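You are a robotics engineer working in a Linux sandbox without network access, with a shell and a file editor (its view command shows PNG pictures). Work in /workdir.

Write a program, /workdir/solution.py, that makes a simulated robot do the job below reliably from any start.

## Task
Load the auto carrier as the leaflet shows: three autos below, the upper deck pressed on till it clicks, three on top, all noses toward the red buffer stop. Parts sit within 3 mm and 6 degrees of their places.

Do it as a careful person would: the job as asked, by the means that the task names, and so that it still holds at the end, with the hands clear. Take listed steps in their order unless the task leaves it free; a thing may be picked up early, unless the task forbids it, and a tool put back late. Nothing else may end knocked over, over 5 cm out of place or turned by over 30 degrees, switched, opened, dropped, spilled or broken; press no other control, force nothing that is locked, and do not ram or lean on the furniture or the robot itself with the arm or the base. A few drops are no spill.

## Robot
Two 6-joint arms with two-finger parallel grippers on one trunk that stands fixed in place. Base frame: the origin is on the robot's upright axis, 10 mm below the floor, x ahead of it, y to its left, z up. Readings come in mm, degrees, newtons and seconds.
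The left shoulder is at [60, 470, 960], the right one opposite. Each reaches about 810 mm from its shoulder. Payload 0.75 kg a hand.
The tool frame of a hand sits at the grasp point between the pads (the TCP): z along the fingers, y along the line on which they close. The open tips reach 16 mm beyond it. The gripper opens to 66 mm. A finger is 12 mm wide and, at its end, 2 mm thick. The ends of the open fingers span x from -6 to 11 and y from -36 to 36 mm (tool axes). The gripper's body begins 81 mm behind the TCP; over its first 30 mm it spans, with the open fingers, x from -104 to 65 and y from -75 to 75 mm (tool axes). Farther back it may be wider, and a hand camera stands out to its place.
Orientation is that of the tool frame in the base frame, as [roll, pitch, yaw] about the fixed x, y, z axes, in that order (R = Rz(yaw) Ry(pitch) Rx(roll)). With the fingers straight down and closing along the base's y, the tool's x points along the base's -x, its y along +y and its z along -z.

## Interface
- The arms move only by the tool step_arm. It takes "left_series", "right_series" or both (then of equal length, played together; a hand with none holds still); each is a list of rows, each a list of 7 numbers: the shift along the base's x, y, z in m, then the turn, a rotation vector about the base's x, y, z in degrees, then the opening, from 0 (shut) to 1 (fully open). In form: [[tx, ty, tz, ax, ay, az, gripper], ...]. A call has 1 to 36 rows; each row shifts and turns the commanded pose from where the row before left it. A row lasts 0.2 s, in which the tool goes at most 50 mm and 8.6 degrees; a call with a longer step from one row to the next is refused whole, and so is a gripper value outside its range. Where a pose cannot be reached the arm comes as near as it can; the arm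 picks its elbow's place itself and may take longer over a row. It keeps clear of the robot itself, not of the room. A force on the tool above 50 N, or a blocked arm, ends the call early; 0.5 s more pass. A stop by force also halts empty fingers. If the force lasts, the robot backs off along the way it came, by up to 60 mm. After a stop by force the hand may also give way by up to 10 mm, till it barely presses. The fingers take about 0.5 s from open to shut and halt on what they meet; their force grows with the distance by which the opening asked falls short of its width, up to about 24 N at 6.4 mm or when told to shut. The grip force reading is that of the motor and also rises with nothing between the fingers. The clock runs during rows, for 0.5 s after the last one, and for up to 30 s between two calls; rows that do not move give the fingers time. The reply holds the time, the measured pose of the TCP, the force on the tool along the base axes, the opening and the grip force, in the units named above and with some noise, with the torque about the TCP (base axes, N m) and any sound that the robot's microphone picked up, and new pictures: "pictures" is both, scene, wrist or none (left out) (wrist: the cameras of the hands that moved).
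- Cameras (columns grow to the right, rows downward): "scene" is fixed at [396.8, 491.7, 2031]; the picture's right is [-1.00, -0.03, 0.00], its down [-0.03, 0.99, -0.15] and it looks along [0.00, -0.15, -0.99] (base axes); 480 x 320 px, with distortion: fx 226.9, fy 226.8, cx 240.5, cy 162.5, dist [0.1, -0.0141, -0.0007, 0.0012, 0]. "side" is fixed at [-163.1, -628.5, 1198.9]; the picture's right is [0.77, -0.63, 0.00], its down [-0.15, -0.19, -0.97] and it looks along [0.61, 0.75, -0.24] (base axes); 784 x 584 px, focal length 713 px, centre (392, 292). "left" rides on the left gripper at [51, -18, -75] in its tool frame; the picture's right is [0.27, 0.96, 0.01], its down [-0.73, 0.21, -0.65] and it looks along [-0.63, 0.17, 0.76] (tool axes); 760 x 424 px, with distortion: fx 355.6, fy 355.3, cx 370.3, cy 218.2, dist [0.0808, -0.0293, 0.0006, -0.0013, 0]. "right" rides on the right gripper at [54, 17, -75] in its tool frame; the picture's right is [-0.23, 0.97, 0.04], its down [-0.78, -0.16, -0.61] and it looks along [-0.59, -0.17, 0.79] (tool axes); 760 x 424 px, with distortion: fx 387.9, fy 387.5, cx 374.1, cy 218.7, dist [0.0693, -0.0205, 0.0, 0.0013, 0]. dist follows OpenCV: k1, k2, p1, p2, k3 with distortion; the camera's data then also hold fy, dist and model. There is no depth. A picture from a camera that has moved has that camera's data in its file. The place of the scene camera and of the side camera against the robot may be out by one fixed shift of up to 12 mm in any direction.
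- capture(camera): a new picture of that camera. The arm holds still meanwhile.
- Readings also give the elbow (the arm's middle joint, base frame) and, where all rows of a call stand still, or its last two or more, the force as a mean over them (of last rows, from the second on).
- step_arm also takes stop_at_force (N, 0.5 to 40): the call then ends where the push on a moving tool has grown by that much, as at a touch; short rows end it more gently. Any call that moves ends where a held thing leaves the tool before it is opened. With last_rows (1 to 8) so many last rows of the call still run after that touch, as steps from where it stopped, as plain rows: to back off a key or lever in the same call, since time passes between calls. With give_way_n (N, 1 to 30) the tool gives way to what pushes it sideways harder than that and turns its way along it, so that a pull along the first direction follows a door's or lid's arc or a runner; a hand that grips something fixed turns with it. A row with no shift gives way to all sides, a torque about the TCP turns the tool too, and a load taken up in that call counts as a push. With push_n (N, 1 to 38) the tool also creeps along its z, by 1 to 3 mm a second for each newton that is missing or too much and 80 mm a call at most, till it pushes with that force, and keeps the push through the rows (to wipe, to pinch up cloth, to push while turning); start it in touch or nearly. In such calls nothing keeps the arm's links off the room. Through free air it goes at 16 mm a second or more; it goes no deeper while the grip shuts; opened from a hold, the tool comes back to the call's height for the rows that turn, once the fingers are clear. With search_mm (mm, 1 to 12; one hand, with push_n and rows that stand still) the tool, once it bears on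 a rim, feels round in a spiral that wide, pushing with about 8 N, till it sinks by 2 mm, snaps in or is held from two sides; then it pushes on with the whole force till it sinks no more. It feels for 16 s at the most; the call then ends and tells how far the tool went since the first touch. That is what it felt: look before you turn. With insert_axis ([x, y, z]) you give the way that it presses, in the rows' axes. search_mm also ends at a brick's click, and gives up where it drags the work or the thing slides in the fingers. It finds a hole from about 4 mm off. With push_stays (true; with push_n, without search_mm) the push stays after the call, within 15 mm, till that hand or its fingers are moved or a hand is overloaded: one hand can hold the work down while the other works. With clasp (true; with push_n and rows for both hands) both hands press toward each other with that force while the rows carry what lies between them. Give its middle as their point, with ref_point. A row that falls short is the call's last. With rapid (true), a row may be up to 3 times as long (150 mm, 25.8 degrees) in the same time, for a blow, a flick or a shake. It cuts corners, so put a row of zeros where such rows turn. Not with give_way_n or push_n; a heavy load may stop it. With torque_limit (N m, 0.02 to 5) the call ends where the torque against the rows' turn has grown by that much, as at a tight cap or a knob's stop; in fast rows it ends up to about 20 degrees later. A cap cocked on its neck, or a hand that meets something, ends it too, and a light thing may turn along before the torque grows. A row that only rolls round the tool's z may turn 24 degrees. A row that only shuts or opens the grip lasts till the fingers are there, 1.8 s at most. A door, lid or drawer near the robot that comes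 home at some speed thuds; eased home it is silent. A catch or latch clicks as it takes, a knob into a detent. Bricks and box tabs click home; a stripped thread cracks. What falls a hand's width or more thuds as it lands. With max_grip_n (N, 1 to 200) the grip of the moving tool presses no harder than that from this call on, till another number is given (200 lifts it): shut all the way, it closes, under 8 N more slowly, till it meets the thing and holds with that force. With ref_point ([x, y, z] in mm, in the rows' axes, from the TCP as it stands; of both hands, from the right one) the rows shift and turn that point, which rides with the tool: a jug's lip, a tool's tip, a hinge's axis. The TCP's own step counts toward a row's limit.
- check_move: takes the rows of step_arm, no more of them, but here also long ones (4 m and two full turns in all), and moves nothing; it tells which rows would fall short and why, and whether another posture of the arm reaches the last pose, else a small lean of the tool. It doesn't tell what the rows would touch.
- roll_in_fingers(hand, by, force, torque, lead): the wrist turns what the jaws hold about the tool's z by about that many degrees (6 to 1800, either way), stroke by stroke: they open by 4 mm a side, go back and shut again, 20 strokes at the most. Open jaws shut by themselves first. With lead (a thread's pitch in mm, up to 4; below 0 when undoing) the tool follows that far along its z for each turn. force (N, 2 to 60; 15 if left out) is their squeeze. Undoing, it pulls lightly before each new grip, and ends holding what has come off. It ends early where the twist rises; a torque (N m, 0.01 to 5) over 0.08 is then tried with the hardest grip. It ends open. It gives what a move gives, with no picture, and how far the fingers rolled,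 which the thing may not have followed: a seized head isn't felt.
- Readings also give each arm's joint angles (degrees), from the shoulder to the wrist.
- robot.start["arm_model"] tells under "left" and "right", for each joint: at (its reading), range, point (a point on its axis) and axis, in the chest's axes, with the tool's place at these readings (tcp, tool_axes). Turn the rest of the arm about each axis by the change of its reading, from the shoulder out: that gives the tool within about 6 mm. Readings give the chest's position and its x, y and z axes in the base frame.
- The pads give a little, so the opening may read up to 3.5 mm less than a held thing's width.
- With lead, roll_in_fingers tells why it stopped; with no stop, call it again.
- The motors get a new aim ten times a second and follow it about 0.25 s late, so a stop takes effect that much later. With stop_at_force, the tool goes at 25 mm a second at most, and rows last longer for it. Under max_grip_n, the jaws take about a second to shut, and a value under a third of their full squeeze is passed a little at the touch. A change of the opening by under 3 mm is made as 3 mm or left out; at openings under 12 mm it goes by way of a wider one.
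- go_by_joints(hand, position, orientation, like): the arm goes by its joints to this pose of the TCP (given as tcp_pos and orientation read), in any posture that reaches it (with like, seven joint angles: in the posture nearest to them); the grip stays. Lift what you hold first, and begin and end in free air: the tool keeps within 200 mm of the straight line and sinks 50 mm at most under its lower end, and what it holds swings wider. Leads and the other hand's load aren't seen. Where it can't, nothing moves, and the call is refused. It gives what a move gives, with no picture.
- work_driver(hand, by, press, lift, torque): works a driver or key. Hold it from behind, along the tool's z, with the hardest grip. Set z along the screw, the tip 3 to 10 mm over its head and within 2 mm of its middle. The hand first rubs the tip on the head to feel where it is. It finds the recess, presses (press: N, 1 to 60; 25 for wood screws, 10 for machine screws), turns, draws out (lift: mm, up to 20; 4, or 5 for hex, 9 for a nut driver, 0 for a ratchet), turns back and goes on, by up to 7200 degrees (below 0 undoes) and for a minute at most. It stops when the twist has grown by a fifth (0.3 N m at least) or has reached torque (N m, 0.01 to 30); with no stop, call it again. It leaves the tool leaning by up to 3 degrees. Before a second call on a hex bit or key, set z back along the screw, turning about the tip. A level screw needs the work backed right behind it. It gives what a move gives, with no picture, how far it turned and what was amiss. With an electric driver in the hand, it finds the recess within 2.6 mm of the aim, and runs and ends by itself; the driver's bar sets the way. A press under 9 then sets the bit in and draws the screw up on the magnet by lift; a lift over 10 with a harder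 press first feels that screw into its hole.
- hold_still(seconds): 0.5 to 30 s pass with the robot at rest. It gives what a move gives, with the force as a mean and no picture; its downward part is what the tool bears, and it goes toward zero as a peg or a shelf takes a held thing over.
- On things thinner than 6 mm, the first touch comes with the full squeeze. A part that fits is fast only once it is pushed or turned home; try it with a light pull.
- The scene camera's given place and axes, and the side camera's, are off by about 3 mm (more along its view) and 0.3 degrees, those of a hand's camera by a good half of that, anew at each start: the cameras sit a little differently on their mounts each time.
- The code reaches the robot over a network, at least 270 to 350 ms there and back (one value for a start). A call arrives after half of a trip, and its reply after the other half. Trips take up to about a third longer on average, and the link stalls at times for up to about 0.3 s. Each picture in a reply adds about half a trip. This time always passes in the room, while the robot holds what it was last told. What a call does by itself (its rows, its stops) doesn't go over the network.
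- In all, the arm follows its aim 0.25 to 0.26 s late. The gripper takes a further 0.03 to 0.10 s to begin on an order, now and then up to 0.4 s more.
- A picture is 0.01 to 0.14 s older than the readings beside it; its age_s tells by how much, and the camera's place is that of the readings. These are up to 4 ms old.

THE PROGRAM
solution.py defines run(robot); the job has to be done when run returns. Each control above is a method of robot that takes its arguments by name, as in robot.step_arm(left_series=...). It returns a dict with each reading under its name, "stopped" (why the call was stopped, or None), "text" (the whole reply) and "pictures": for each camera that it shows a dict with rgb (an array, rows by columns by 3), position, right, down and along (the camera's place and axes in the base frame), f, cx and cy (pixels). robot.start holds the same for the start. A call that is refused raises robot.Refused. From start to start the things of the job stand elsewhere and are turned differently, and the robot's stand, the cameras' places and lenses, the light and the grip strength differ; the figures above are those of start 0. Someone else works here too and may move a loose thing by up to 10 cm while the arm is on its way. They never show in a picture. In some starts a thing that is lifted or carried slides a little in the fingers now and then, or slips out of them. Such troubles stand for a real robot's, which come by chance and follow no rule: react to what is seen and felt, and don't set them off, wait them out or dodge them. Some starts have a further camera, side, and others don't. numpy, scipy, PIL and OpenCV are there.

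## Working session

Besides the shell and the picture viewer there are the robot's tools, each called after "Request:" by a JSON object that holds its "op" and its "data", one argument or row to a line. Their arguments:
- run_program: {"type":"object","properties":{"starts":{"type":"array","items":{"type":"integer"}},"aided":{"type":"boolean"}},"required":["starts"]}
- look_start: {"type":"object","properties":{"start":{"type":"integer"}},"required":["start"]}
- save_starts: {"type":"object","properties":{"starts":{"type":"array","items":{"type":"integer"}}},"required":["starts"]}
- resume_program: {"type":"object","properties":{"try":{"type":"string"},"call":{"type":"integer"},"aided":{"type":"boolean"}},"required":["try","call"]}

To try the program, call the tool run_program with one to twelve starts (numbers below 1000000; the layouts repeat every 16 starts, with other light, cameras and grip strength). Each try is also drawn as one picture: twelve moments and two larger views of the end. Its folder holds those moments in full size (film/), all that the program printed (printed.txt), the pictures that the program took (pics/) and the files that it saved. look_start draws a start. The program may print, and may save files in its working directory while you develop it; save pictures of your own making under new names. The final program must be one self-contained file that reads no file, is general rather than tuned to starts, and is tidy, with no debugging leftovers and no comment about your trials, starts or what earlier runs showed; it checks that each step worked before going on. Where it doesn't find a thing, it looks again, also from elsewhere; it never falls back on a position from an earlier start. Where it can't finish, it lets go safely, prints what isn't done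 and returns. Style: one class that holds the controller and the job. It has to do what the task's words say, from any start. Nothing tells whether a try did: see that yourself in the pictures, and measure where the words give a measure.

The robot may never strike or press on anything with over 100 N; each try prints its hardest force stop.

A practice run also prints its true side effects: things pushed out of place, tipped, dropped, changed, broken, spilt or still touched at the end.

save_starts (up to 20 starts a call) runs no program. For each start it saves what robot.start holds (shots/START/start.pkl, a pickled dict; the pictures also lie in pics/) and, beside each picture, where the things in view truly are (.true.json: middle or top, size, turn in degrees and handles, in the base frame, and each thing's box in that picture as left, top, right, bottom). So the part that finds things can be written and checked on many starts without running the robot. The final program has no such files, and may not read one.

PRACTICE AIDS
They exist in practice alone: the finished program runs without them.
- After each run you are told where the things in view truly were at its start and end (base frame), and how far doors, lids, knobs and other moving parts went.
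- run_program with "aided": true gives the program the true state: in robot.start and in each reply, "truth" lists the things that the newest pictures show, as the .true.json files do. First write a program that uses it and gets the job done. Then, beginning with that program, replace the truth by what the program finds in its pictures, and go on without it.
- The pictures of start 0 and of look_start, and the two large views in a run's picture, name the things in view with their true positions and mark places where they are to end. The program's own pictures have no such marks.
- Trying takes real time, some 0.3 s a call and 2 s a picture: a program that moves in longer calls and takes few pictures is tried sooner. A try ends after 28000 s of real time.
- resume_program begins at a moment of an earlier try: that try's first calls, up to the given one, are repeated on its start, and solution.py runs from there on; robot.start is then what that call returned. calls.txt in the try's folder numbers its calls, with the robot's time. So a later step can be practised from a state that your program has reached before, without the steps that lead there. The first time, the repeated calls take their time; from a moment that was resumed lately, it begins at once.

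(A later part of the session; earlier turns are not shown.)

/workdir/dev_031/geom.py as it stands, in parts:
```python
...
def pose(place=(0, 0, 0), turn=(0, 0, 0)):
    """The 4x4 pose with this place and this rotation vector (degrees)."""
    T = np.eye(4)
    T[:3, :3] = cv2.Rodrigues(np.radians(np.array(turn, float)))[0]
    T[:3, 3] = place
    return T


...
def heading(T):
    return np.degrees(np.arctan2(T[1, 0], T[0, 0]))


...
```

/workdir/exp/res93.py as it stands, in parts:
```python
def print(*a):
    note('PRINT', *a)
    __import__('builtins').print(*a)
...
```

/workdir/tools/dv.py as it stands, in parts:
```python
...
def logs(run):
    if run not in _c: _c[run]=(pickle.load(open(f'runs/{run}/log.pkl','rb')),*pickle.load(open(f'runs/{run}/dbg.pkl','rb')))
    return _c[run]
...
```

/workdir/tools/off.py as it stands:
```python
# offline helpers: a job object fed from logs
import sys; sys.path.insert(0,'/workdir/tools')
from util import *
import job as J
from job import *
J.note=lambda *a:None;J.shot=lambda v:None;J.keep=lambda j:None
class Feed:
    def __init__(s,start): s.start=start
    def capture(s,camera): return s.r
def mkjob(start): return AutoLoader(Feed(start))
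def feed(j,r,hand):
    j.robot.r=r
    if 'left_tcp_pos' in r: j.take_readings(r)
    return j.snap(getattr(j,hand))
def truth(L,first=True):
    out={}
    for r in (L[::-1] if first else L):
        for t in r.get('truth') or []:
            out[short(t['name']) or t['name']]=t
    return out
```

```bash
cd /workdir && cat dev/arms.py && cat dev/head.py && cat tools/tap.py exp/all.py && cut -c1-200 exp/res93.py
```

```text
from leaflet import *
# ---- BEGIN
# ------------------------------------------------------------------ arms

JOINTS = [0, 1, 3, 4, 5, 6]
OPEN = 66.0
TIP = np.array([3.0, 0.0, 16.1])
WRIST = 200.0
REACH = 588.0
FINGER = [[(8.0, 0.0, 16.1), (-2.0, 0.0, 16.1), (8.0, 1.8, 16.1), (-2.0, 1.8, 16.1)],
          [(14.9, 2.4, -8.9), (-10.6, 2.4, -8.9), (13.0, 12.9, -8.9), (-8.8, 12.9, -8.9)],
          [(24, 5, -42), (-22, 5, -42), (19, 36, -46), (-19, 36, -46)],
          [(15, 1, -100), (-15, 1, -100), (19, 44, -100), (-19, 44, -100)]]
GRIPPER = [across((25, 60, -81), (-25, 60, -81), (40, 70, -130), (-40, 70, -130), (45, 45, -240), (-45, 45, -240)),
           across((66, 42, -61), (70, 42, -90), (25, 42, -70), (45, 42, -130)),
           across((-106, 24, -102), (-60, 24, -93), (-106, 24, -140), (-30, 24, -140))]


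def fingers(opening):
    """Both fingers in the tool's frame, piece by piece from the tips on."""
    return Record(solids=[np.array([(x, side * (opening / 2 + y), z) for x, y, z in near + far])
                          for near, far in zip(FINGER, FINGER[1:]) for side in (1, -1)])


@cache
def bulk(name, size):
    """The room that a part of this scale takes up, or a hand with this opening."""
    if name == "hand":
        blocks = GRIPPER + fingers(size).solids
    elif name == "carrier":
        blocks = size * np.array([slab(0, 0, 150, 35, -33, -19), slab(0, 0, 135, 18.3, -19, 3.8)])
    else:
        x, y, z = size * np.abs(BODIES[name].spots).max(0)
        blocks = [slab(0, 0, x, y, 0, z)]
    return shape([("tyre", block) for block in blocks])


def distance(one, A, other, B):
    """About how far apart two bodies are at these poses; below zero where they overlap."""
    def outside(points, body):
        return np.maximum.reduceat(points @ body.planes[:, :3].T + body.planes[:, 3], body.first, axis=1).min()

    T = inv(B) @ A
    return min(outside(apply(T, one.spots[::3]), other), outside(apply(inv(T), other.spots[::3]), one))


def tips(T):
    return apply(T, TIP)


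def hand_pose(place, yaw=0.0, lean=0.0):
    """The tool's pose with its fingertips here. Leaning turns the camera toward straight down."""
    return pose(place, (0, 0, yaw)) @ turn(y=180 + lean) @ shift(*-TIP)


def read_pose(reply, hand):
    T = shift(*reply[hand + "_tcp_pos"])
    T[:3, :3] = Rotation.from_euler("xyz", reply[hand + "_orientation"], degrees=True).as_matrix()
    return T


def frame(place, directions):
    """The pose with this place and, nearly, these three axes."""
    return pose(place, Rotation.from_matrix(np.transpose(directions)).as_rotvec(degrees=True))


def camera_pose(picture):
    return frame(picture["position"], [picture["right"], picture["down"], picture["along"]])


def new_arm(hand, start):
    """An arm's geometry and state.

    offsets and mount_errors tell how the true joints and the true camera differ from their
    readings. play holds what lies between a command and the readings that it leads to: a fixed
    shift, a fixed turn, each joint's sag and each joint's dead band.
    """
    model = start["arm_model"][hand]
    chest = frame(start["chest position"], start["chest axes"])
    points = apply(chest, model["point"])[JOINTS]
    directions = np.array(model["axis"])[JOINTS] @ chest[:3, :3].T
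    directions /= norm(directions)[:, None]
    screws = np.zeros((6, 4, 4))
    screws[:, :3, :3] = np.cross(np.eye(3), directions[:, None])
    screws[:, :3, 3] = np.cross(points, directions)
    home = np.array(model["at"])[JOINTS]
    tool = read_pose(start, hand)
    mount = inv(tool) @ camera_pose(start["pictures"][hand])
    return Record(hand=hand, points=points, directions=directions, screws=screws, home=home,
                  limits=np.array(model["range"])[JOINTS], tool=chest @ frame(model["tcp"], model["tool_axes"]),
                  mount=mount, true_mount=mount, mount_errors=[], offsets=np.zeros(6), joints=home, command=tool,
                  play=np.array([0, 0, 8, 0, 0, 0, 0, 1.1, 0.2, 0, 0.2, 0, 0.3, 0.7, 0.4, 0.15, 0.06, 0.38]),
                  play_doubt=np.diag(np.square([2, 2, 5, 1, 1, 1, 0.1, 0.15, 0.7, 0.2, 0.3, 0.2,
                                                0.06, 0.14, 0.08, 0.03, 0.01, 0.08])),
                  opening=OPEN, width=start[hand + "_gripper_width"], held=None, hold=None, job=None,
                  parked=False, lens=develop(start["pictures"][hand]))


def forward(arm, joints):
    """The tool's pose at these joint angles, and its shift and turn for a degree of each joint."""
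    angles = np.radians(joints - arm.home)[:, None, None]
    chain = np.eye(4) + np.sin(angles) * arm.screws + (1 - np.cos(angles)) * arm.screws @ arm.screws
    for i in range(1, 6):
        chain[i] = chain[i - 1] @ chain[i]
    T = chain[5] @ arm.tool
    directions = np.einsum("nij,nj->ni", chain[:, :3, :3], arm.directions)
    points = np.einsum("nij,nj->ni", chain[:, :3, :3], arm.points) + chain[:, :3, 3]
    return T, np.hstack([np.radians(np.cross(directions, T[:3, 3] - points)), directions]).T


def backward(arm, T, joints):
    """The joint angles, near the given ones, that bring the tool nearest to a pose."""
    for _ in range(25):
        now, J = forward(arm, joints)
        step = np.linalg.solve(J.T @ J + 1e-3 * np.eye(6), J.T @ gap(now, T))
        size = np.abs(step).max()
        joints = joints + step * 20 / max(size, 20)
        if size < 0.02:
            break
    return joints


def stretch(arm, T):
    """How far the wrist is from the shoulder."""
    return norm(apply(T, (0, 0, -WRIST)) - arm.points[1])


def raised(arm, T, height):
    """The pose T with the fingertips at least this high, drawn toward the shoulder as far as it must be."""
    T = shift(z=max(height - tips(T)[2], 0)) @ T
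    x, y, z = apply(T, (0, 0, -WRIST)) - arm.points[1]
    excess = max(1 - np.sqrt(max(REACH ** 2 - z ** 2, 0)) / np.hypot(x, y), 0)
    return shift(-excess * x, -excess * y) @ T


def posture(arm, T, roomy=False):
    """The joint angles for a pose, with the elbow up and the wrist bent down; None if there are none.

    A roomy posture leaves the joints room for corrections. Any other may fall a little short at their limits.
    """
    if not 240 + 20 * roomy < stretch(arm, T) < REACH + 10 - 9 * roomy:
        return None
    x, y, _ = apply(T, (0, 0, -WRIST)) - arm.points[1]
    swing = np.degrees(np.arctan2(y, x)) * arm.directions[0, 2]
    joints = backward(arm, T, np.array([swing, 25, 75, 0, 80, (swing + heading(T)) % 360 - 180]))
    joints = (joints + 180) % 360 - 180
    low, high = arm.limits.T + arm.offsets
    inside = np.all(np.minimum(joints - low, high - joints) > ((5, 5, 5, 5, 5, 11) if roomy else -3))
    bent = joints[4] > 8 + 11 * roomy and abs(joints[3]) < 90 - 9 * roomy
    if inside and bent and norm(gap(forward(arm, joints)[0], T)) < 0.1:
        return np.clip(joints, low + 1, high - 1)
    return None


def akin(arm, A, B):
    """Whether the arm gets from near one pose to another without swinging a joint round."""
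    first, last = posture(arm, raised(arm, A, 0)), posture(arm, B)
    return first is not None and last is not None and np.abs(last - first).max() < 55


def between(arm, first, last, pace):
    """Joint angles along the tool's straight way from one posture to another, without the first."""
    a, b = forward(arm, first)[0][:3, 3], forward(arm, last)[0][:3, 3]
    count = 1 + int(max(norm(b - a) / pace, np.abs(last - first).max() / 7))
    way = []
    for part in np.arange(1, count) / count:
        joints = first + part * (last - first)
        T = forward(arm, joints)[0]
        T[:3, 3] = a + part * (b - a)
        way.append(backward(arm, T, joints) if stretch(arm, T) < REACH + 10 else joints)
    return way + [last]


def loading(arm, joints):
    """How much of its usual sag and dead band each joint has: the shoulder's grow as the arm reaches out."""
    wrist = apply(forward(arm, joints)[0], (0, 0, -WRIST)) - arm.points[1]
    return np.array([1, 0.2 + norm(wrist[:2]) / 500, 1, 1, 1, 1])


def command_for(arm, joints, sense):
    """The command after which the joints rest at these readings, if each comes from this side."""
    T = forward(arm, joints + loading(arm, joints) * (sense * arm.play[12:] - arm.play[6:12]))[0]
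    return shift(*-arm.play[:3]) @ T @ turn(*-arm.play[3:6])


def learn_play(arm, went, travel):
    """A Kalman step on an arm's play, from where the last command has left the joints."""
    T, J = forward(arm, arm.joints)
    back, load = inv(J), loading(arm, arm.joints)
    band = load * arm.play[12:]
    lag = back @ gap(command_for(arm, arm.joints, 0), arm.command)
    strain, moving = np.clip(lag / band, -1, 1), np.minimum(3 * np.abs(went), 1)
    sense = moving * np.sign(went) + 0.9 * (1 - moving) * strain
    stuck = 1 - np.maximum(moving, 0.8 * strain ** 2)
    surprise = sense * band - lag
    H = np.hstack([back[:, :3], back[:, 3:] @ T[:3, :3], np.diag(load), -np.diag(sense * load)])
    noise = np.diag(np.square([0.11, 0.3, 0.14, 0.14, 0.27, 0.1]) + 1.3 * stuck * band ** 2)
    noise += back * np.repeat([2.5, 0.2], 3) @ back.T
    drift = np.square([0.02, 0.075, 0.04, 0.075, 0.055, 0.05]) * min(travel / 30 + 0.02, 2)
    P = arm.play_doubt + np.diag(np.r_[np.repeat([0.45, 0.001], 3), drift, np.zeros(6)])
    if surprise @ np.linalg.solve(H @ P @ H.T + noise, surprise) > 20:
        P[:6, :6] += np.diag(np.square([10, 10, 10, 2, 2, 2]))
    gain = P @ H.T @ inv(H @ P @ H.T + noise)
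    arm.play = arm.play + gain @ surprise
    arm.play[12:] = np.maximum(arm.play[12:], 0.03)
    arm.play_doubt = P - gain @ H @ P


def doubt_play(arm):
    """Trust what has been learnt of an arm's play less, since something has pushed on the hand."""
    arm.play_doubt[:6, :6] += np.diag(np.square([8, 8, 10, 1, 1, 1]))


def learn_mount(arm, view):
    """Find how the camera truly sits on its hand, from where a picture shows the open fingertips."""
    ends = shape([("tyre", corners) for corners in fingers(arm.width).solids[:2]])
    found = fit(view, ends, inv(arm.mount), (2, 2, 2.5, 0.15, 0.15, 0.15), view.clear, (26, 14, 6, 3, 3))
    arm.mount_errors.append(twist(inv(found.pose @ arm.mount)))
    error = np.median(arm.mount_errors, 0)
    arm.true_mount = arm.mount @ pose(error[:3], error[3:])


def true_camera(arm, joints):
    """The hand camera's true pose at these joint readings, with the tool's pose and Jacobian."""
    tool, J = forward(arm, joints + arm.offsets)
    return tool @ arm.true_mount, tool, J
"""Loads the model auto carrier as its leaflet shows: three autos below, the upper deck, three on top.

The hand cameras read the leaflet and find the parts, by laying models of them on the pictures.
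All sightings together also tell how the arms differ from their readings, how large the parts are
and how high the table is. The left arm loads; the right one brings it what it cannot take itself.
Each part is looked at in its seat, and is taken up again if it does not sit right.

Lengths are in mm, angles in degrees and forces in N. Poses are 4x4 matrices.
"""

# ---- BEGIN
import pickle, time, traceback
NOTES = []
TAP = Record(calls=[], views=None, shots={}, states={})
def keep(j):
    lens = [vars(a).pop('lens') for a in j.arms]
    TAP.states[len(TAP.calls)] = pickle.dumps({k: v for k, v in vars(j).items() if k not in ('robot', 'rough', 'fits')})
    j.left.lens, j.right.lens = lens
np.set_printoptions(suppress=True, precision=2, linewidth=220)
def note(*a):
    NOTES.append('%d ' % len(TAP.calls) + ' '.join('%.2f' % x if isinstance(x, (float, np.floating)) else str(x) for x in a))
def shot(view):
    view.call = len(TAP.calls)
    TAP.shots[view.call] = (view.pose, view.fits)
    if TAP.views is not None: TAP.views.append(view)
def packed(reply):
    out = dict(reply); out['pictures'] = {}
    for k, v in (reply.get('pictures') or {}).items():
        j = cv2.imencode('.jpg', np.asarray(v['rgb'])[..., ::-1], [cv2.IMWRITE_JPEG_QUALITY, 96, cv2.IMWRITE_JPEG_SAMPLING_FACTOR, cv2.IMWRITE_JPEG_SAMPLING_FACTOR_444])[1]
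        out['pictures'][k] = dict(v, rgb=j)
    return out
def unpacked(reply):
    return dict(reply, pictures={k: dict(v, rgb=np.ascontiguousarray(cv2.imdecode(v['rgb'], 1)[..., ::-1])) for k, v in reply['pictures'].items()})
class Tap:
    def __init__(s, robot):
        s.r = robot; s.Refused = robot.Refused; TAP.calls.clear(); NOTES.clear()
        s.first = packed(robot.start); s.start = unpacked(s.first)
    def __getattr__(s, name):
        def call(**kw):
            rep = packed(getattr(s.r, name)(**kw)); rep['call'] = (name, kw); TAP.calls.append(rep)
            return unpacked(rep)
        return call
def tapped(robot, main):
    t = Tap(robot); t0 = time.time(); c0 = time.process_time()
    try: main(t)
    except Exception: print(traceback.format_exc()[-90:]); note(traceback.format_exc())
    finally:
        pickle.dump([t.first] + TAP.calls, open('log.pkl', 'wb')); pickle.dump((TAP.shots, TAP.states), open('dbg.pkl', 'wb')); open('notes.txt', 'w').write('\n'.join(NOTES) + '\n')
        print('calls', len(TAP.calls), 'pics', sum(bool(c['pictures']) for c in TAP.calls), 'real %.0f cpu %.0f' % (time.time() - t0, time.process_time() - c0))
def print(*a):
    note('PRINT', *a)
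    if not str(a[0]).startswith('Setback'): __import__('builtins').print(*a)
def main(robot):
    TAP.job = j = AutoLoader(robot)
    j.work()

def print(*a):
    note('PRINT', *a)
    __import__('builtins').print(*a)
class Told(AutoLoader):
    def pick(self, arm, name, job):
        print('pick', arm.hand, name, 'side', job.side, job.poses[0][:3, 3].round())
        super().pick(arm, name, job)
def main(robot):
    import base64, zlib
    TAP.job = j = Told.__new__(Told)
    j.__dict__.update(pickle.loads(zlib.decompress(base64.b64decode(STATE)))); j.robot = robot
    j.take_readings(robot.start)
    for arm in j.arms:
        arm.lens = develop(robot.capture(camera=arm.hand)['pictures'][arm.hand])
        arm.command = command_for(arm, arm.joints, 0); doubt_play(arm); arm.opening = OPEN; arm.held = None; arm.parked = False
    j.order = ['red', 'orange', 'yellow', 'blue', 'white', 'teal']
    C = j.things['carrier'].pose
    j.loaded = set(j.order[:5]) | {'carrier'}
    j.put('deck', C, NUDGED)
    j.forget('teal'); j.last_seen['teal'] = shift(355, 30, j.rest_height('teal') + 35)
    j.clicked = j.upset = True; j.setbacks = 1; j.placed = []
    j.load_level(j.order[3:][::-1])
    print('loaded')
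    for arm in j.arms: j.withdraw(arm)
```

```bash
cd /workdir && grep -n "deck\|carrier\|miss\|SETBACK" runs/035_start104/notes.txt | sed -n 1,140p | cut -c1-170 | awk -F' ' '{print}' | tail -110
```

```text
8:8   see carrier 5 0.32 0.48 175 [378. 235. 868.] 
11:10   see carrier 15 0.57 0.64 273 [396. 171. 873.] 
14:12   see carrier 3 0.63 0.76 615 [ -7.37   0.28 -10.11   0.32  -4.97   0.55] 
17:14   see carrier 18 0.63 0.75 638 [-0.28  0.1  -0.29  0.7  -5.36 -0.09] 
21:17   see deck 10 0.56 0.64 304 [ 486. -129.  811.] 
30:19   see deck 17 0.68 0.78 261 [ 11.25 -76.13   2.87  -0.05   1.64   0.61] 
39:21   see deck 3 0.80 0.81 318 [ 1.75  0.56 -1.35  0.68  0.59 -0.13] 
48:24   see deck 3 0.88 0.76 581 [-0.1  -0.3  -0.99  0.02  0.8   0.1 ] 
58:24   see carrier 1 0.60 0.65 309 [0.08 0.44 1.92 0.03 4.41 0.09] 
59:24   see deck 1 0.35 0.59 58 [12.87 -3.56  1.34 -0.21  2.93  0.9 ] 
66:24   see carrier 1 0.66 0.79 637 [ 3.81  7.49 -1.89  1.4  -5.74  1.18] 
68:24   see carrier 1 0.66 0.78 665 [ 4.19  8.82 -2.19  1.27 -5.13  1.18] 
70:24   see carrier 1 0.57 0.76 230 [ -1.79 -15.79   8.43  -1.99   3.2    0.04] 
107:52   see carrier 1 0.71 0.75 311 [-1.38 -1.49 -0.77  0.68  1.9  -0.04] 
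111:55   see carrier 1 0.81 0.72 289 [-0.25  0.04 -1.09 -0.19  2.63  0.02] 
112:55   miss [-0.54  0.89  2.12 -0.54  0.88  1.73]
114:56   miss [ 0.43  0.26 -2.8   0.43  0.17 -2.78]
118:60   see carrier 1 0.68 0.73 492 [ 0.08 -0.13  0.45 -0.12  1.71 -0.01] 
152:89   see carrier 1 0.67 0.71 169 [ 0.49  0.46 -0.51 -0.27  1.36 -0.06] 
158:94   see carrier 1 0.51 0.66 124 [ 0.15 -0.03 -0.87 -0.38  1.12 -0.01] 
159:94   miss [-1.25 -0.62  4.48 -1.25 -0.6   4.41]
161:95   miss [-0.59  0.15 -0.37 -0.59  0.25 -0.52]
165:99   see carrier 1 0.57 0.69 215 [-0.    0.14 -0.5  -0.25 -1.82  0.04] 
198:127   see carrier 1 0.52 0.74 125 [-0.19  0.91 -0.06  0.08 -2.02 -0.21] 
203:131   see carrier 1 0.59 0.72 122 [ 0.02  0.64 -0.62 -0.36 -1.34 -0.03] 
204:131   miss [ 0.92 -0.45  4.45  0.92 -0.4   3.68]
206:132   miss [ 0.18 -0.83  0.84  0.18 -0.88  0.7 ]
210:136   see carrier 1 0.45 0.68 205 [-0.66  0.07  0.92  0.03 -2.43  0.12] 
214:138   see carrier 1 0.51 0.72 151 [-0.05 -1.69  0.35  0.75 -1.39  0.29] 
218:140   see carrier 1 0.52 0.67 200 [-0.14 -0.03  0.16  0.31 -1.72  0.05] 
221:140 pick right deck 5.16 side 0 roll (4, 0) [84.    0.49 16.08] lean 9.98 50
224:143   see deck 3 0.85 0.77 284 [ 0.98 -0.2  -0.49  0.07  0.07 -0.19] 
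226:145   see deck 3 0.86 0.69 291 [ 0.53 -0.31 -0.18  0.04  0.04 -0.12] 
234:152 pick left deck 1.56 side 0 roll (0, 0) [-18.     0.    16.08] lean 25.00 50
236:154   see deck 1 0.92 0.73 607 [ 0.61  1.63 -0.45  0.27  0.11 -0.17] 
238:156   see deck 1 0.90 0.63 542 [-0.12 -0.14 -0.17  0.   -0.02 -0.01] 
249:165   see carrier 1 0.44 0.68 66 [ 0.08 -0.11 -0.86  1.02 -0.96 -1.6 ] 
253:168   miss [-0.64  0.05  3.96 -0.64  0.12  4.05]
255:169   miss [0.66 0.9  3.61 0.67 1.33 1.85]
256:169   miss [0.66 0.9  3.61 0.67 1.33 1.85]
259:171   miss [-0.98  0.49  3.83 -0.98 -0.44  3.06]
261:172   miss [-0.02  1.32  3.95 -0.01  1.05  1.9 ]
262:172   miss [-0.02  1.32  3.95 -0.01  1.05  1.9 ]
266:175   miss [ 0.14 -0.02  4.38  0.14  0.    3.55]
268:176   miss [0.38 0.55 3.57 0.38 0.9  2.33]
271:180   see deck 3 0.86 0.74 799 [ 2.06 -0.75 -0.15 -0.35  2.46  0.35] 
272:180 seated? deck [ 2.68  2.08  4.05 -1.37  0.52 -1.23]
274:183   see deck 3 0.84 0.74 784 [-1.13  0.23  0.09 -0.16 -0.32 -0.13] 
275:183 seated? deck [ 1.14  3.18  4.21 -1.2   0.44 -1.35]
277:185   see deck 3 0.86 0.73 762 [-1.31  0.07  0.01 -0.06  0.99  0.  ] 
278:185 seated? deck [ 1.95  1.21  4.21 -1.53  0.43 -1.35]
279:185 pick left deck 0.00 side 0 roll (0, 0) [ 0.    0.   16.08] lean 10.00 50
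281:188   see deck 3 0.92 0.77 618 [-0.71  0.45 -0.46  0.02  0.43  0.02] 
283:190   see deck 3 0.91 0.71 625 [-0.16 -0.02 -0.46 -0.01  0.31 -0.01] 
290:197   see carrier 1 0.53 0.68 85 [-0.72  1.27 -0.64  0.16  0.01 -0.08] 
294:199   see carrier 1 0.48 0.66 80 [-0.15  0.59 -0.51  0.11 -0.75  0.12] 
298:201   see carrier 1 0.60 0.73 165 [ 0.46  0.05  0.01 -0.1  -0.17  0.07] 
302:203   see carrier 1 0.49 0.63 45 [ 1.17 -0.8   0.33 -0.21  0.56 -0.07] 
307:207   miss [ 0.5   0.42  3.25  0.5  -0.02  2.4 ]
309:208   miss [-0.43  1.14 -0.28 -0.43  0.71  0.46]
310:208   miss [-0.43  1.14 -0.28 -0.43  0.71  0.46]
313:210   miss [-0.86 -1.29  3.29 -0.85  0.17  3.73]
316:212   miss [-0.23 -0.7   4.64 -0.23 -0.72  4.82]
318:213   miss [-0.3   0.16  0.31 -0.3  -0.52 -0.15]
321:217   see deck 3 0.87 0.75 819 [ 0.52  0.22 -1.63  0.3   1.17  0.1 ] 
322:217 seated? deck [-0.86 -1.95  0.78  1.63 -0.38  0.19]
324:219   see deck 1 0.93 0.76 582 [-1.15  0.59 -0.44 -0.01  0.28 -0.01] 
333:228   see deck 3 0.85 0.74 802 [-0.74 -0.48 -0.83 -0.13 -0.58  0.05] 
346:239   see deck 1 0.82 0.75 54 [ 0.09 -0.72 -0.29  0.16  0.01  0.08] 
350:242   see deck 1 0.65 0.38 68 [ 0.46  0.   -0.39  0.01  0.09 -0.14] 
351:242   miss [-0.58  0.26  1.43 -0.57 -0.06  1.67]
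353:243   miss [-0.12  0.96 -1.71 -0.12  1.08 -1.75]
357:246   see deck 1 0.84 0.43 72 [ 0.25 -0.1   0.02  0.01 -0.06 -0.06] 
358:246   miss [-0.4  -1.1   4.23 -0.4  -1.18  4.17]
362:249   see deck 1 0.74 0.42 65 [ 0.01 -0.21 -0.14  0.06 -0.02 -0.07] 
363:249   miss [-1.42 -0.88  2.49 -1.42 -0.91  2.5 ]
365:250   miss [-1.2   0.69 -1.67 -1.2   0.76 -1.54]
369:254   see deck 1 0.75 0.53 164 [ 1.53 -3.89  0.15  0.09  0.07  0.32] 
373:256   see deck 1 0.73 0.61 255 [-0.73  0.21 -0.22  0.15 -0.07  0.05] 
377:259   see deck 1 0.81 0.72 538 [-0.13  4.05  0.52  0.18 -0.1   0.05] 
389:268   see deck 1 0.91 0.74 411 [-0.34  2.53  0.53  0.68  0.2  -0.04] 
393:271   see deck 1 0.88 0.72 346 [-0.34  1.25 -0.2   0.15  0.2  -0.02] 
394:271   miss [ 0.11  0.19  1.46  0.11 -0.01  1.63]
396:272   miss [-0.4   0.75 -3.09 -0.4   0.89 -3.19]
400:276   see deck 1 0.86 0.73 561 [0.04 0.83 0.44 0.22 0.12 0.01] 
432:304   see deck 1 0.61 0.53 136 [ 0.42 -1.   -0.35 -0.17  0.05  0.06] 
437:308   see deck 1 0.62 0.49 171 [ 0.41 -0.21 -0.38  0.    0.05 -0.01] 
438:308   miss [0.27 0.   2.91 0.27 0.02 2.81]
440:309   miss [ 0.19  0.98 -2.09  0.19  1.05 -2.12]
443:311   see deck 1 0.60 0.47 167 [ 0.33 -0.29 -0.12 -0.    0.04  0.  ] 
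444:311   miss [-0.4  -0.02  2.55 -0.4   0.06  2.51]
446:312   miss [-0.33 -0.09 -1.9  -0.33 -0.18 -1.84]
450:316   see deck 1 0.71 0.48 237 [ 1.89 -0.39 -0.24 -0.11  0.08  0.  ] 
482:345   see deck 1 0.65 0.37 169 [ 0.45  0.05 -0.32  0.26  0.07  0.02] 
486:348   see deck 1 0.62 0.47 174 [ 0.3   0.04 -0.28 -0.01  0.05  0.02] 
487:348   miss [-0.18  0.44  2.68 -0.18  0.28  2.89]
489:349   miss [-0.55  0.08 -1.55 -0.55  0.08 -1.45]
493:353   see deck 1 0.73 0.47 364 [ 0.11  0.77  0.06 -0.04  0.04  0.07] 
497:355   see deck 1 0.77 0.58 173 [-0.14 -3.49  0.31 -0.1  -0.07 -0.06] 
501:357   see deck 1 0.77 0.46 248 [-0.13  0.19 -0.19  0.1   0.04  0.02] 
504:357 PRINT The carrier is loaded.
```

```bash
cd /workdir && cat tools/dv.py tools/hist.py; ls tools; ls runs/035_start104
```

```text
# dv.py RUN:call ... : pictures of a try with the fits drawn in -> view/a.png
import sys; sys.path.insert(0,'/workdir/tools')
from off import *
_c={}
def logs(run):
    if run not in _c: _c[run]=(pickle.load(open(f'runs/{run}/log.pkl','rb')),*pickle.load(open(f'runs/{run}/dbg.pkl','rb')))
    return _c[run]
def reply(run,i):
    r=logs(run)[0][i]
    return dict(r,pictures={k:dict(v,rgb=np.ascontiguousarray(cv2.imdecode(v['rgb'],1)[...,::-1])) for k,v in r['pictures'].items()})
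def state(run,i):
    L,sh,st=logs(run);k=max(k for k in st if k<=i);j=mkjob(reply(run,0));l=[a.lens for a in j.arms];j.__dict__.update(pickle.loads(st[k]));j.left.lens,j.right.lens=l;return j
def view_of(j,run,i):
    L=logs(run)[0];j.take_readings(next(r for r in L[i::-1] if 'left_tcp_pos' in r));return feed(j,reply(run,i),list(L[i]['pictures'])[0])
def drawn(view,fits,k=1,crop=False,gain=1.4):
    im=cv2.resize(np.clip(view.rgb[...,::-1]*gain,0,255).astype(np.uint8),None,fx=k,fy=k,interpolation=cv2.INTER_CUBIC);A=[]
    for n,(name,T) in enumerate(fits):
        px=(project(view,apply(T,visible_edges(view,BODIES[name],T,view.clear).spots))+.5)*k-.5;A.append(px)
        for p in px: cv2.circle(im,(int(round(p[0])),int(round(p[1]))),1 if k>1.5 else 0,[(0,255,0),(255,0,255),(255,255,0),(0,0,255)][n%4],-1)
    if crop and A and len(np.vstack(A)):
        A=np.vstack(A);a=np.maximum(A.min(0)-25,0).astype(int);b=(A.max(0)+25).astype(int);im=im[a[1]:b[1],a[0]:b[0]].copy()
    return im
def runname(a): return a if '_' in a else sorted(glob.glob(f'runs/*_start{a}'))[-1][5:]
if __name__=='__main__':
    ims=[];k=float(os.environ.get('K',1));os.system('rm -f view/a.png')
    for a in sys.argv[1:]:
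        run,cs=a.split(':');run=runname(run)
        for c in map(int,cs.split(',')):
            v=develop(list(reply(run,c)['pictures'].values())[0]);ims.append(label(drawn(v,logs(run)[1][c][1],k,k>1),f'{run[9:]}:{c}'))
    mont(ims,int(os.environ.get('C',2)),'view/a.png')
# hist.py RUN [from to]: true moves of things over a try
import sys,pickle,numpy as np
L=pickle.load(open(f'/workdir/runs/{sys.argv[1]}/log.pkl','rb'))
a,b=(int(x) for x in sys.argv[2:4]) if len(sys.argv)>3 else (0,9999)
last={}
for i,r in enumerate(L):
    for t in r.get('truth') or []:
        if 'yaw' not in t: continue
        v=np.r_[t['centre'],t['yaw'],t['tilt']]
        n=t['name']
        if n in last and np.abs(v-last[n]).max()>float(sys.argv[4] if len(sys.argv)>4 else 2):
            if a<=i<=b: print(i,n,last[n].astype(int).tolist(),'->',v.astype(int).tolist())
            last[n]=v
        last.setdefault(n,v)
a1.py
a2.py
a3.py
ag.pkl
ag1.py
ag2.pkl
ag2.py
ag3.py
alias.py
base.py
bias.py
build.py
c1.py
c2.py
c3.py
col.pkl
col1.py
col2.py
d1.py
d2.py
d3.py
dv.py
ed.py
end.py
fake.py
fing.py
fing2.py
gr.py
h1.py
h2.py
hist.py
ho1.py
jt.py
jt2.py
jt3.py
jt4.py
jt5.py
jumps.py
keep.py
kin.pkl
kin1.py
kin2.py
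kin3.py
lag.py
land.py
land2.py
land3.py
lay.py
leaf1.py
leaf2.py
logs.py
m1.py
m2.py
m3.py
m4.py
mk1.py
mk2.py
mont.py
mounts.pkl
n.sh
o8.pkl
obs.pkl
off.py
ortho.py
ov.sh
p1.py
p2.py
p3.py
p4.py
p5.py
p6.py
p7.py
p8.py
pmodels.py
q1.py
q2.py
q3.py
q4.py
refit.py
rel.py
replay.py
resume.py
s1.py
s2.py
s3.py
s4.py
s5.py
stand.py
stands.pkl
summ.py
sv.py
t1.py
tap.py
util.py
v1.py
val.json
calls.txt
dbg.pkl
film
film.png
log.pkl
notes.txt
pics
printed.txt
solution.py
```

```bash
cd /workdir && C=2 python3 tools/dv.py 035_start104:165,203,140,180 && grep -n "see carrier" runs/035_start99/notes.txt | tail -12; grep -n "seated? deck" runs/035_*/notes.txt
```

```text
139:85   see carrier 1 0.47 0.72 257 [ 0.05 -0.45  0.48  0.67 -1.55  0.  ] 
172:114   see carrier 1 0.53 0.73 140 [-1.41  1.72  0.1  -0.35  0.3   0.57] 
176:117   see carrier 1 0.55 0.74 117 [-0.6  -0.05  0.24  0.1   0.81  0.14] 
186:124   see carrier 1 0.57 0.73 118 [-0.3   0.05  0.16  0.11  0.84  0.1 ] 
193:129   see carrier 1 0.38 0.71 187 [ 0.62 -0.12  1.48 -1.28  1.16 -0.23] 
197:131   see carrier 1 0.35 0.75 120 [ 0.18 -1.03  2.11 -0.28  0.4  -0.14] 
201:133   see carrier 1 0.38 0.77 136 [ 0.09 -1.04  1.24 -0.62  0.5  -0.03] 
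232:158   see carrier 1 0.43 0.74 54 [-0.05 -0.04 -0.24  0.17 -0.33  0.1 ] 
264:184   see carrier 1 0.57 0.69 185 [ 0.73 -0.78  0.72 -0.68  1.85  0.08] 
268:186   see carrier 1 0.51 0.70 134 [ 0.07  0.44  0.62 -0.3   1.08  0.04] 
272:188   see carrier 1 0.56 0.72 203 [-0.12  0.2   0.15 -0.1   1.   -0.1 ] 
276:190   see carrier 1 0.42 0.69 62 [-0.06  0.61 -0.96 -0.24  0.06  0.21] 
runs/035_start104/notes.txt:272:180 seated? deck [ 2.68  2.08  4.05 -1.37  0.52 -1.23]
runs/035_start104/notes.txt:275:183 seated? deck [ 1.14  3.18  4.21 -1.2   0.44 -1.35]
runs/035_start104/notes.txt:278:185 seated? deck [ 1.95  1.21  4.21 -1.53  0.43 -1.35]
runs/035_start104/notes.txt:322:217 seated? deck [-0.86 -1.95  0.78  1.63 -0.38  0.19]
runs/035_start111/notes.txt:236:165 seated? deck [-0.38  0.35  0.13  0.16  0.1   0.06]
runs/035_start114/notes.txt:300:209 seated? deck [-0.76  0.26 -0.91  0.62  0.34 -0.15]
runs/035_start99/notes.txt:247:171 seated? deck [ 0.51 -1.88 -0.78 -0.69  0.34 -1.5 ]
runs/035_start99/notes.txt:250:173 seated? deck [ 0.64 -1.12 -0.72 -1.76  0.31 -1.45]
runs/035_start99/notes.txt:253:175 seated? deck [ 0.88 -0.94 -0.62 -2.22  0.18 -1.44]
runs/035_start99/notes.txt:287:200 seated? deck [-0.6  -0.56 -0.96 -0.69  0.5  -0.05]
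```

View /workdir/view/a.png

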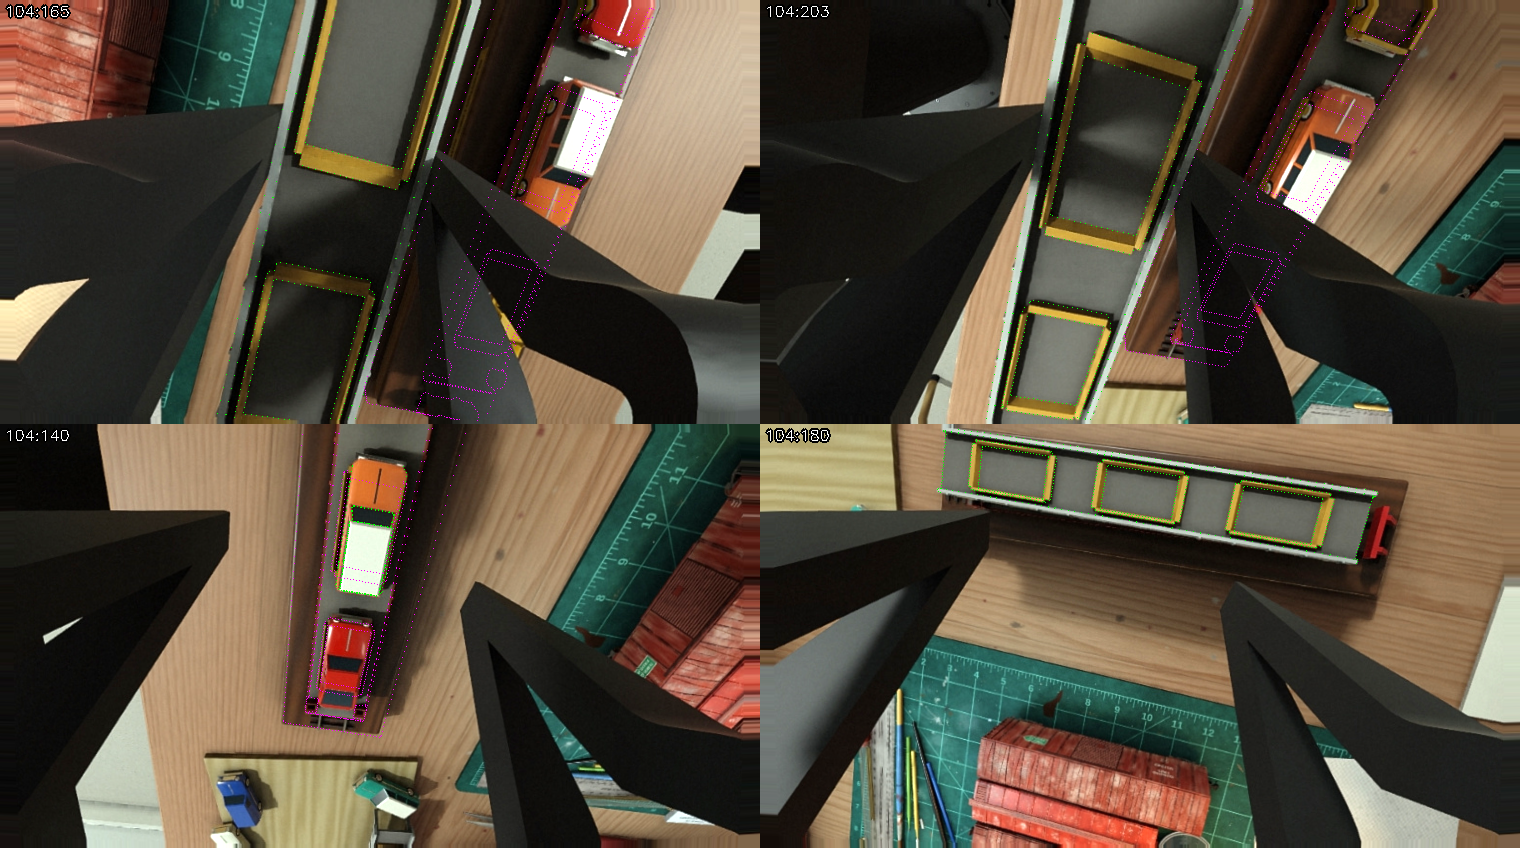

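```bash
cd /workdir && cat tools/off.py | head -40; cat > /tmp/c.py <<'E'
import sys; sys.path.insert(0,'/workdir/tools')
from dv import *
for run in ['035_start104','035_start99','035_start111','035_start114']:
    L,sh,st=logs(run)
    print(run)
    for k in sorted(st):
        s=pickle.loads(st[k])
        if 'carrier' not in s['things']: continue
        C=s['things']['carrier'].pose
        tr=[t for r in L[:k+1] for t in (r.get('truth') or []) if 'carrier' in t['name'] or 'car' in t['name']]
        t=tr[-1]
        D=s['things'].get('deck')
        print(k,C[:3,3].round(1),round(heading(C),2),len(s['things']['carrier'].sightings),'| deck',None if D is None else (D.pose[:3,3].round(1),round(heading(D.pose),2)),'|',t['name'],t['centre'],t['yaw'],s['left'].offsets.round(2))
E
python3 /tmp/c.py 2>&1 | cut -c1-220
```

```text
# offline helpers: a job object fed from logs
import sys; sys.path.insert(0,'/workdir/tools')
from util import *
import job as J
from job import *
J.note=lambda *a:None;J.shot=lambda v:None;J.keep=lambda j:None
class Feed:
    def __init__(s,start): s.start=start
    def capture(s,camera): return s.r
def mkjob(start): return AutoLoader(Feed(start))
def feed(j,r,hand):
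    j.robot.r=r
    if 'left_tcp_pos' in r: j.take_readings(r)
    return j.snap(getattr(j,hand))
def truth(L,first=True):
    out={}
    for r in (L[::-1] if first else L):
        for t in r.get('truth') or []:
            out[short(t['name']) or t['name']]=t
    return out
035_start104
24 [387.6 152.8 842.2] 96.51 4 | deck (array([ 509.6, -228.2,  809.6]), np.float64(-80.91)) | auto carrier [393.0, 156.0, 827.0] 97.0 [ 1.26 -0.02  0.89 -0.53 -1.32 -0.98]
41 [385.6 150.8 842.7] 96.66 4 | deck (array([ 508.8, -229.1,  809.9]), np.float64(-80.76)) | roofwalk model boxcar [631.0, 160.0, 836.0] -85.0 [ 1.59  0.22  0.52 -0.49 -0.99 -0.59]
58 [387.6 151.1 841.5] 96.42 0 | deck (array([ 509.6, -230.1,  809.4]), np.float64(-80.9)) | heavily chipped model boxcar [669.0, 164.0, 834.0] -85.0 [ 1.19  0.08  0.74 -0.39 -1.47 -1.17]
60 [388.  150.8 841.6] 96.38 1 | deck (array([ 509.7, -230.2,  809.4]), np.float64(-80.92)) | heavily chipped model boxcar [669.0, 164.0, 834.0] -85.0 [ 1.18  0.12  0.74 -0.4  -1.53 -1.2 ]
79 [388.3 151.2 841.5] 96.39 1 | deck (array([ 509.9, -229.6,  808.9]), np.float64(-80.89)) | long model boxcar [593.0, 172.0, 835.0] -85.0 [ 1.14  0.1   0.77 -0.43 -1.53 -1.22]
97 [389.1 151.5 841.5] 96.26 0 | deck (array([ 509.8, -229.7,  809.3]), np.float64(-80.91)) | lightly chipped model boxcar [708.0, 167.0, 836.0] -87.0 [ 1.13 -0.04  0.88 -0.5  -1.63 -1.31]
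99 [389.1 151.3 841.4] 96.34 1 | deck (array([ 509.8, -229.6,  809.6]), np.float64(-80.9)) | roofwalk model boxcar [631.0, 160.0, 836.0] -85.0 [ 1.13 -0.05  0.87 -0.48 -1.6  -1.3 ]
117 [389.3 151.5 841.4] 96.36 1 | deck (array([ 510. , -229.4,  809.7]), np.float64(-80.89)) | long model boxcar [593.0, 172.0, 835.0] -85.0 [ 1.1  -0.05  0.87 -0.51 -1.6  -1.3 ]
134 [389.3 152.4 841.2] 96.18 0 | deck (array([ 510.1, -229.5,  809.7]), np.float64(-80.89)) | heavily chipped model boxcar [669.0, 164.0, 834.0] -85.0 [ 1.11 -0.04  0.82 -0.52 -1.53 -1.31]
Traceback (most recent call last):
  File "/tmp/c.py", line 13, in <module>
    print(k,C[:3,3].round(1),round(heading(C),2),len(s['things']['carrier'].sightings),'| deck',None if D is None else (D.pose[:3,3].round(1),round(heading(D.pose),2)),'|',t['name'],t['centre'],t['yaw'],s['left'].offsets
                                                                                                                                                                                                  ~^^^^^^^
KeyError: 'yaw'
```

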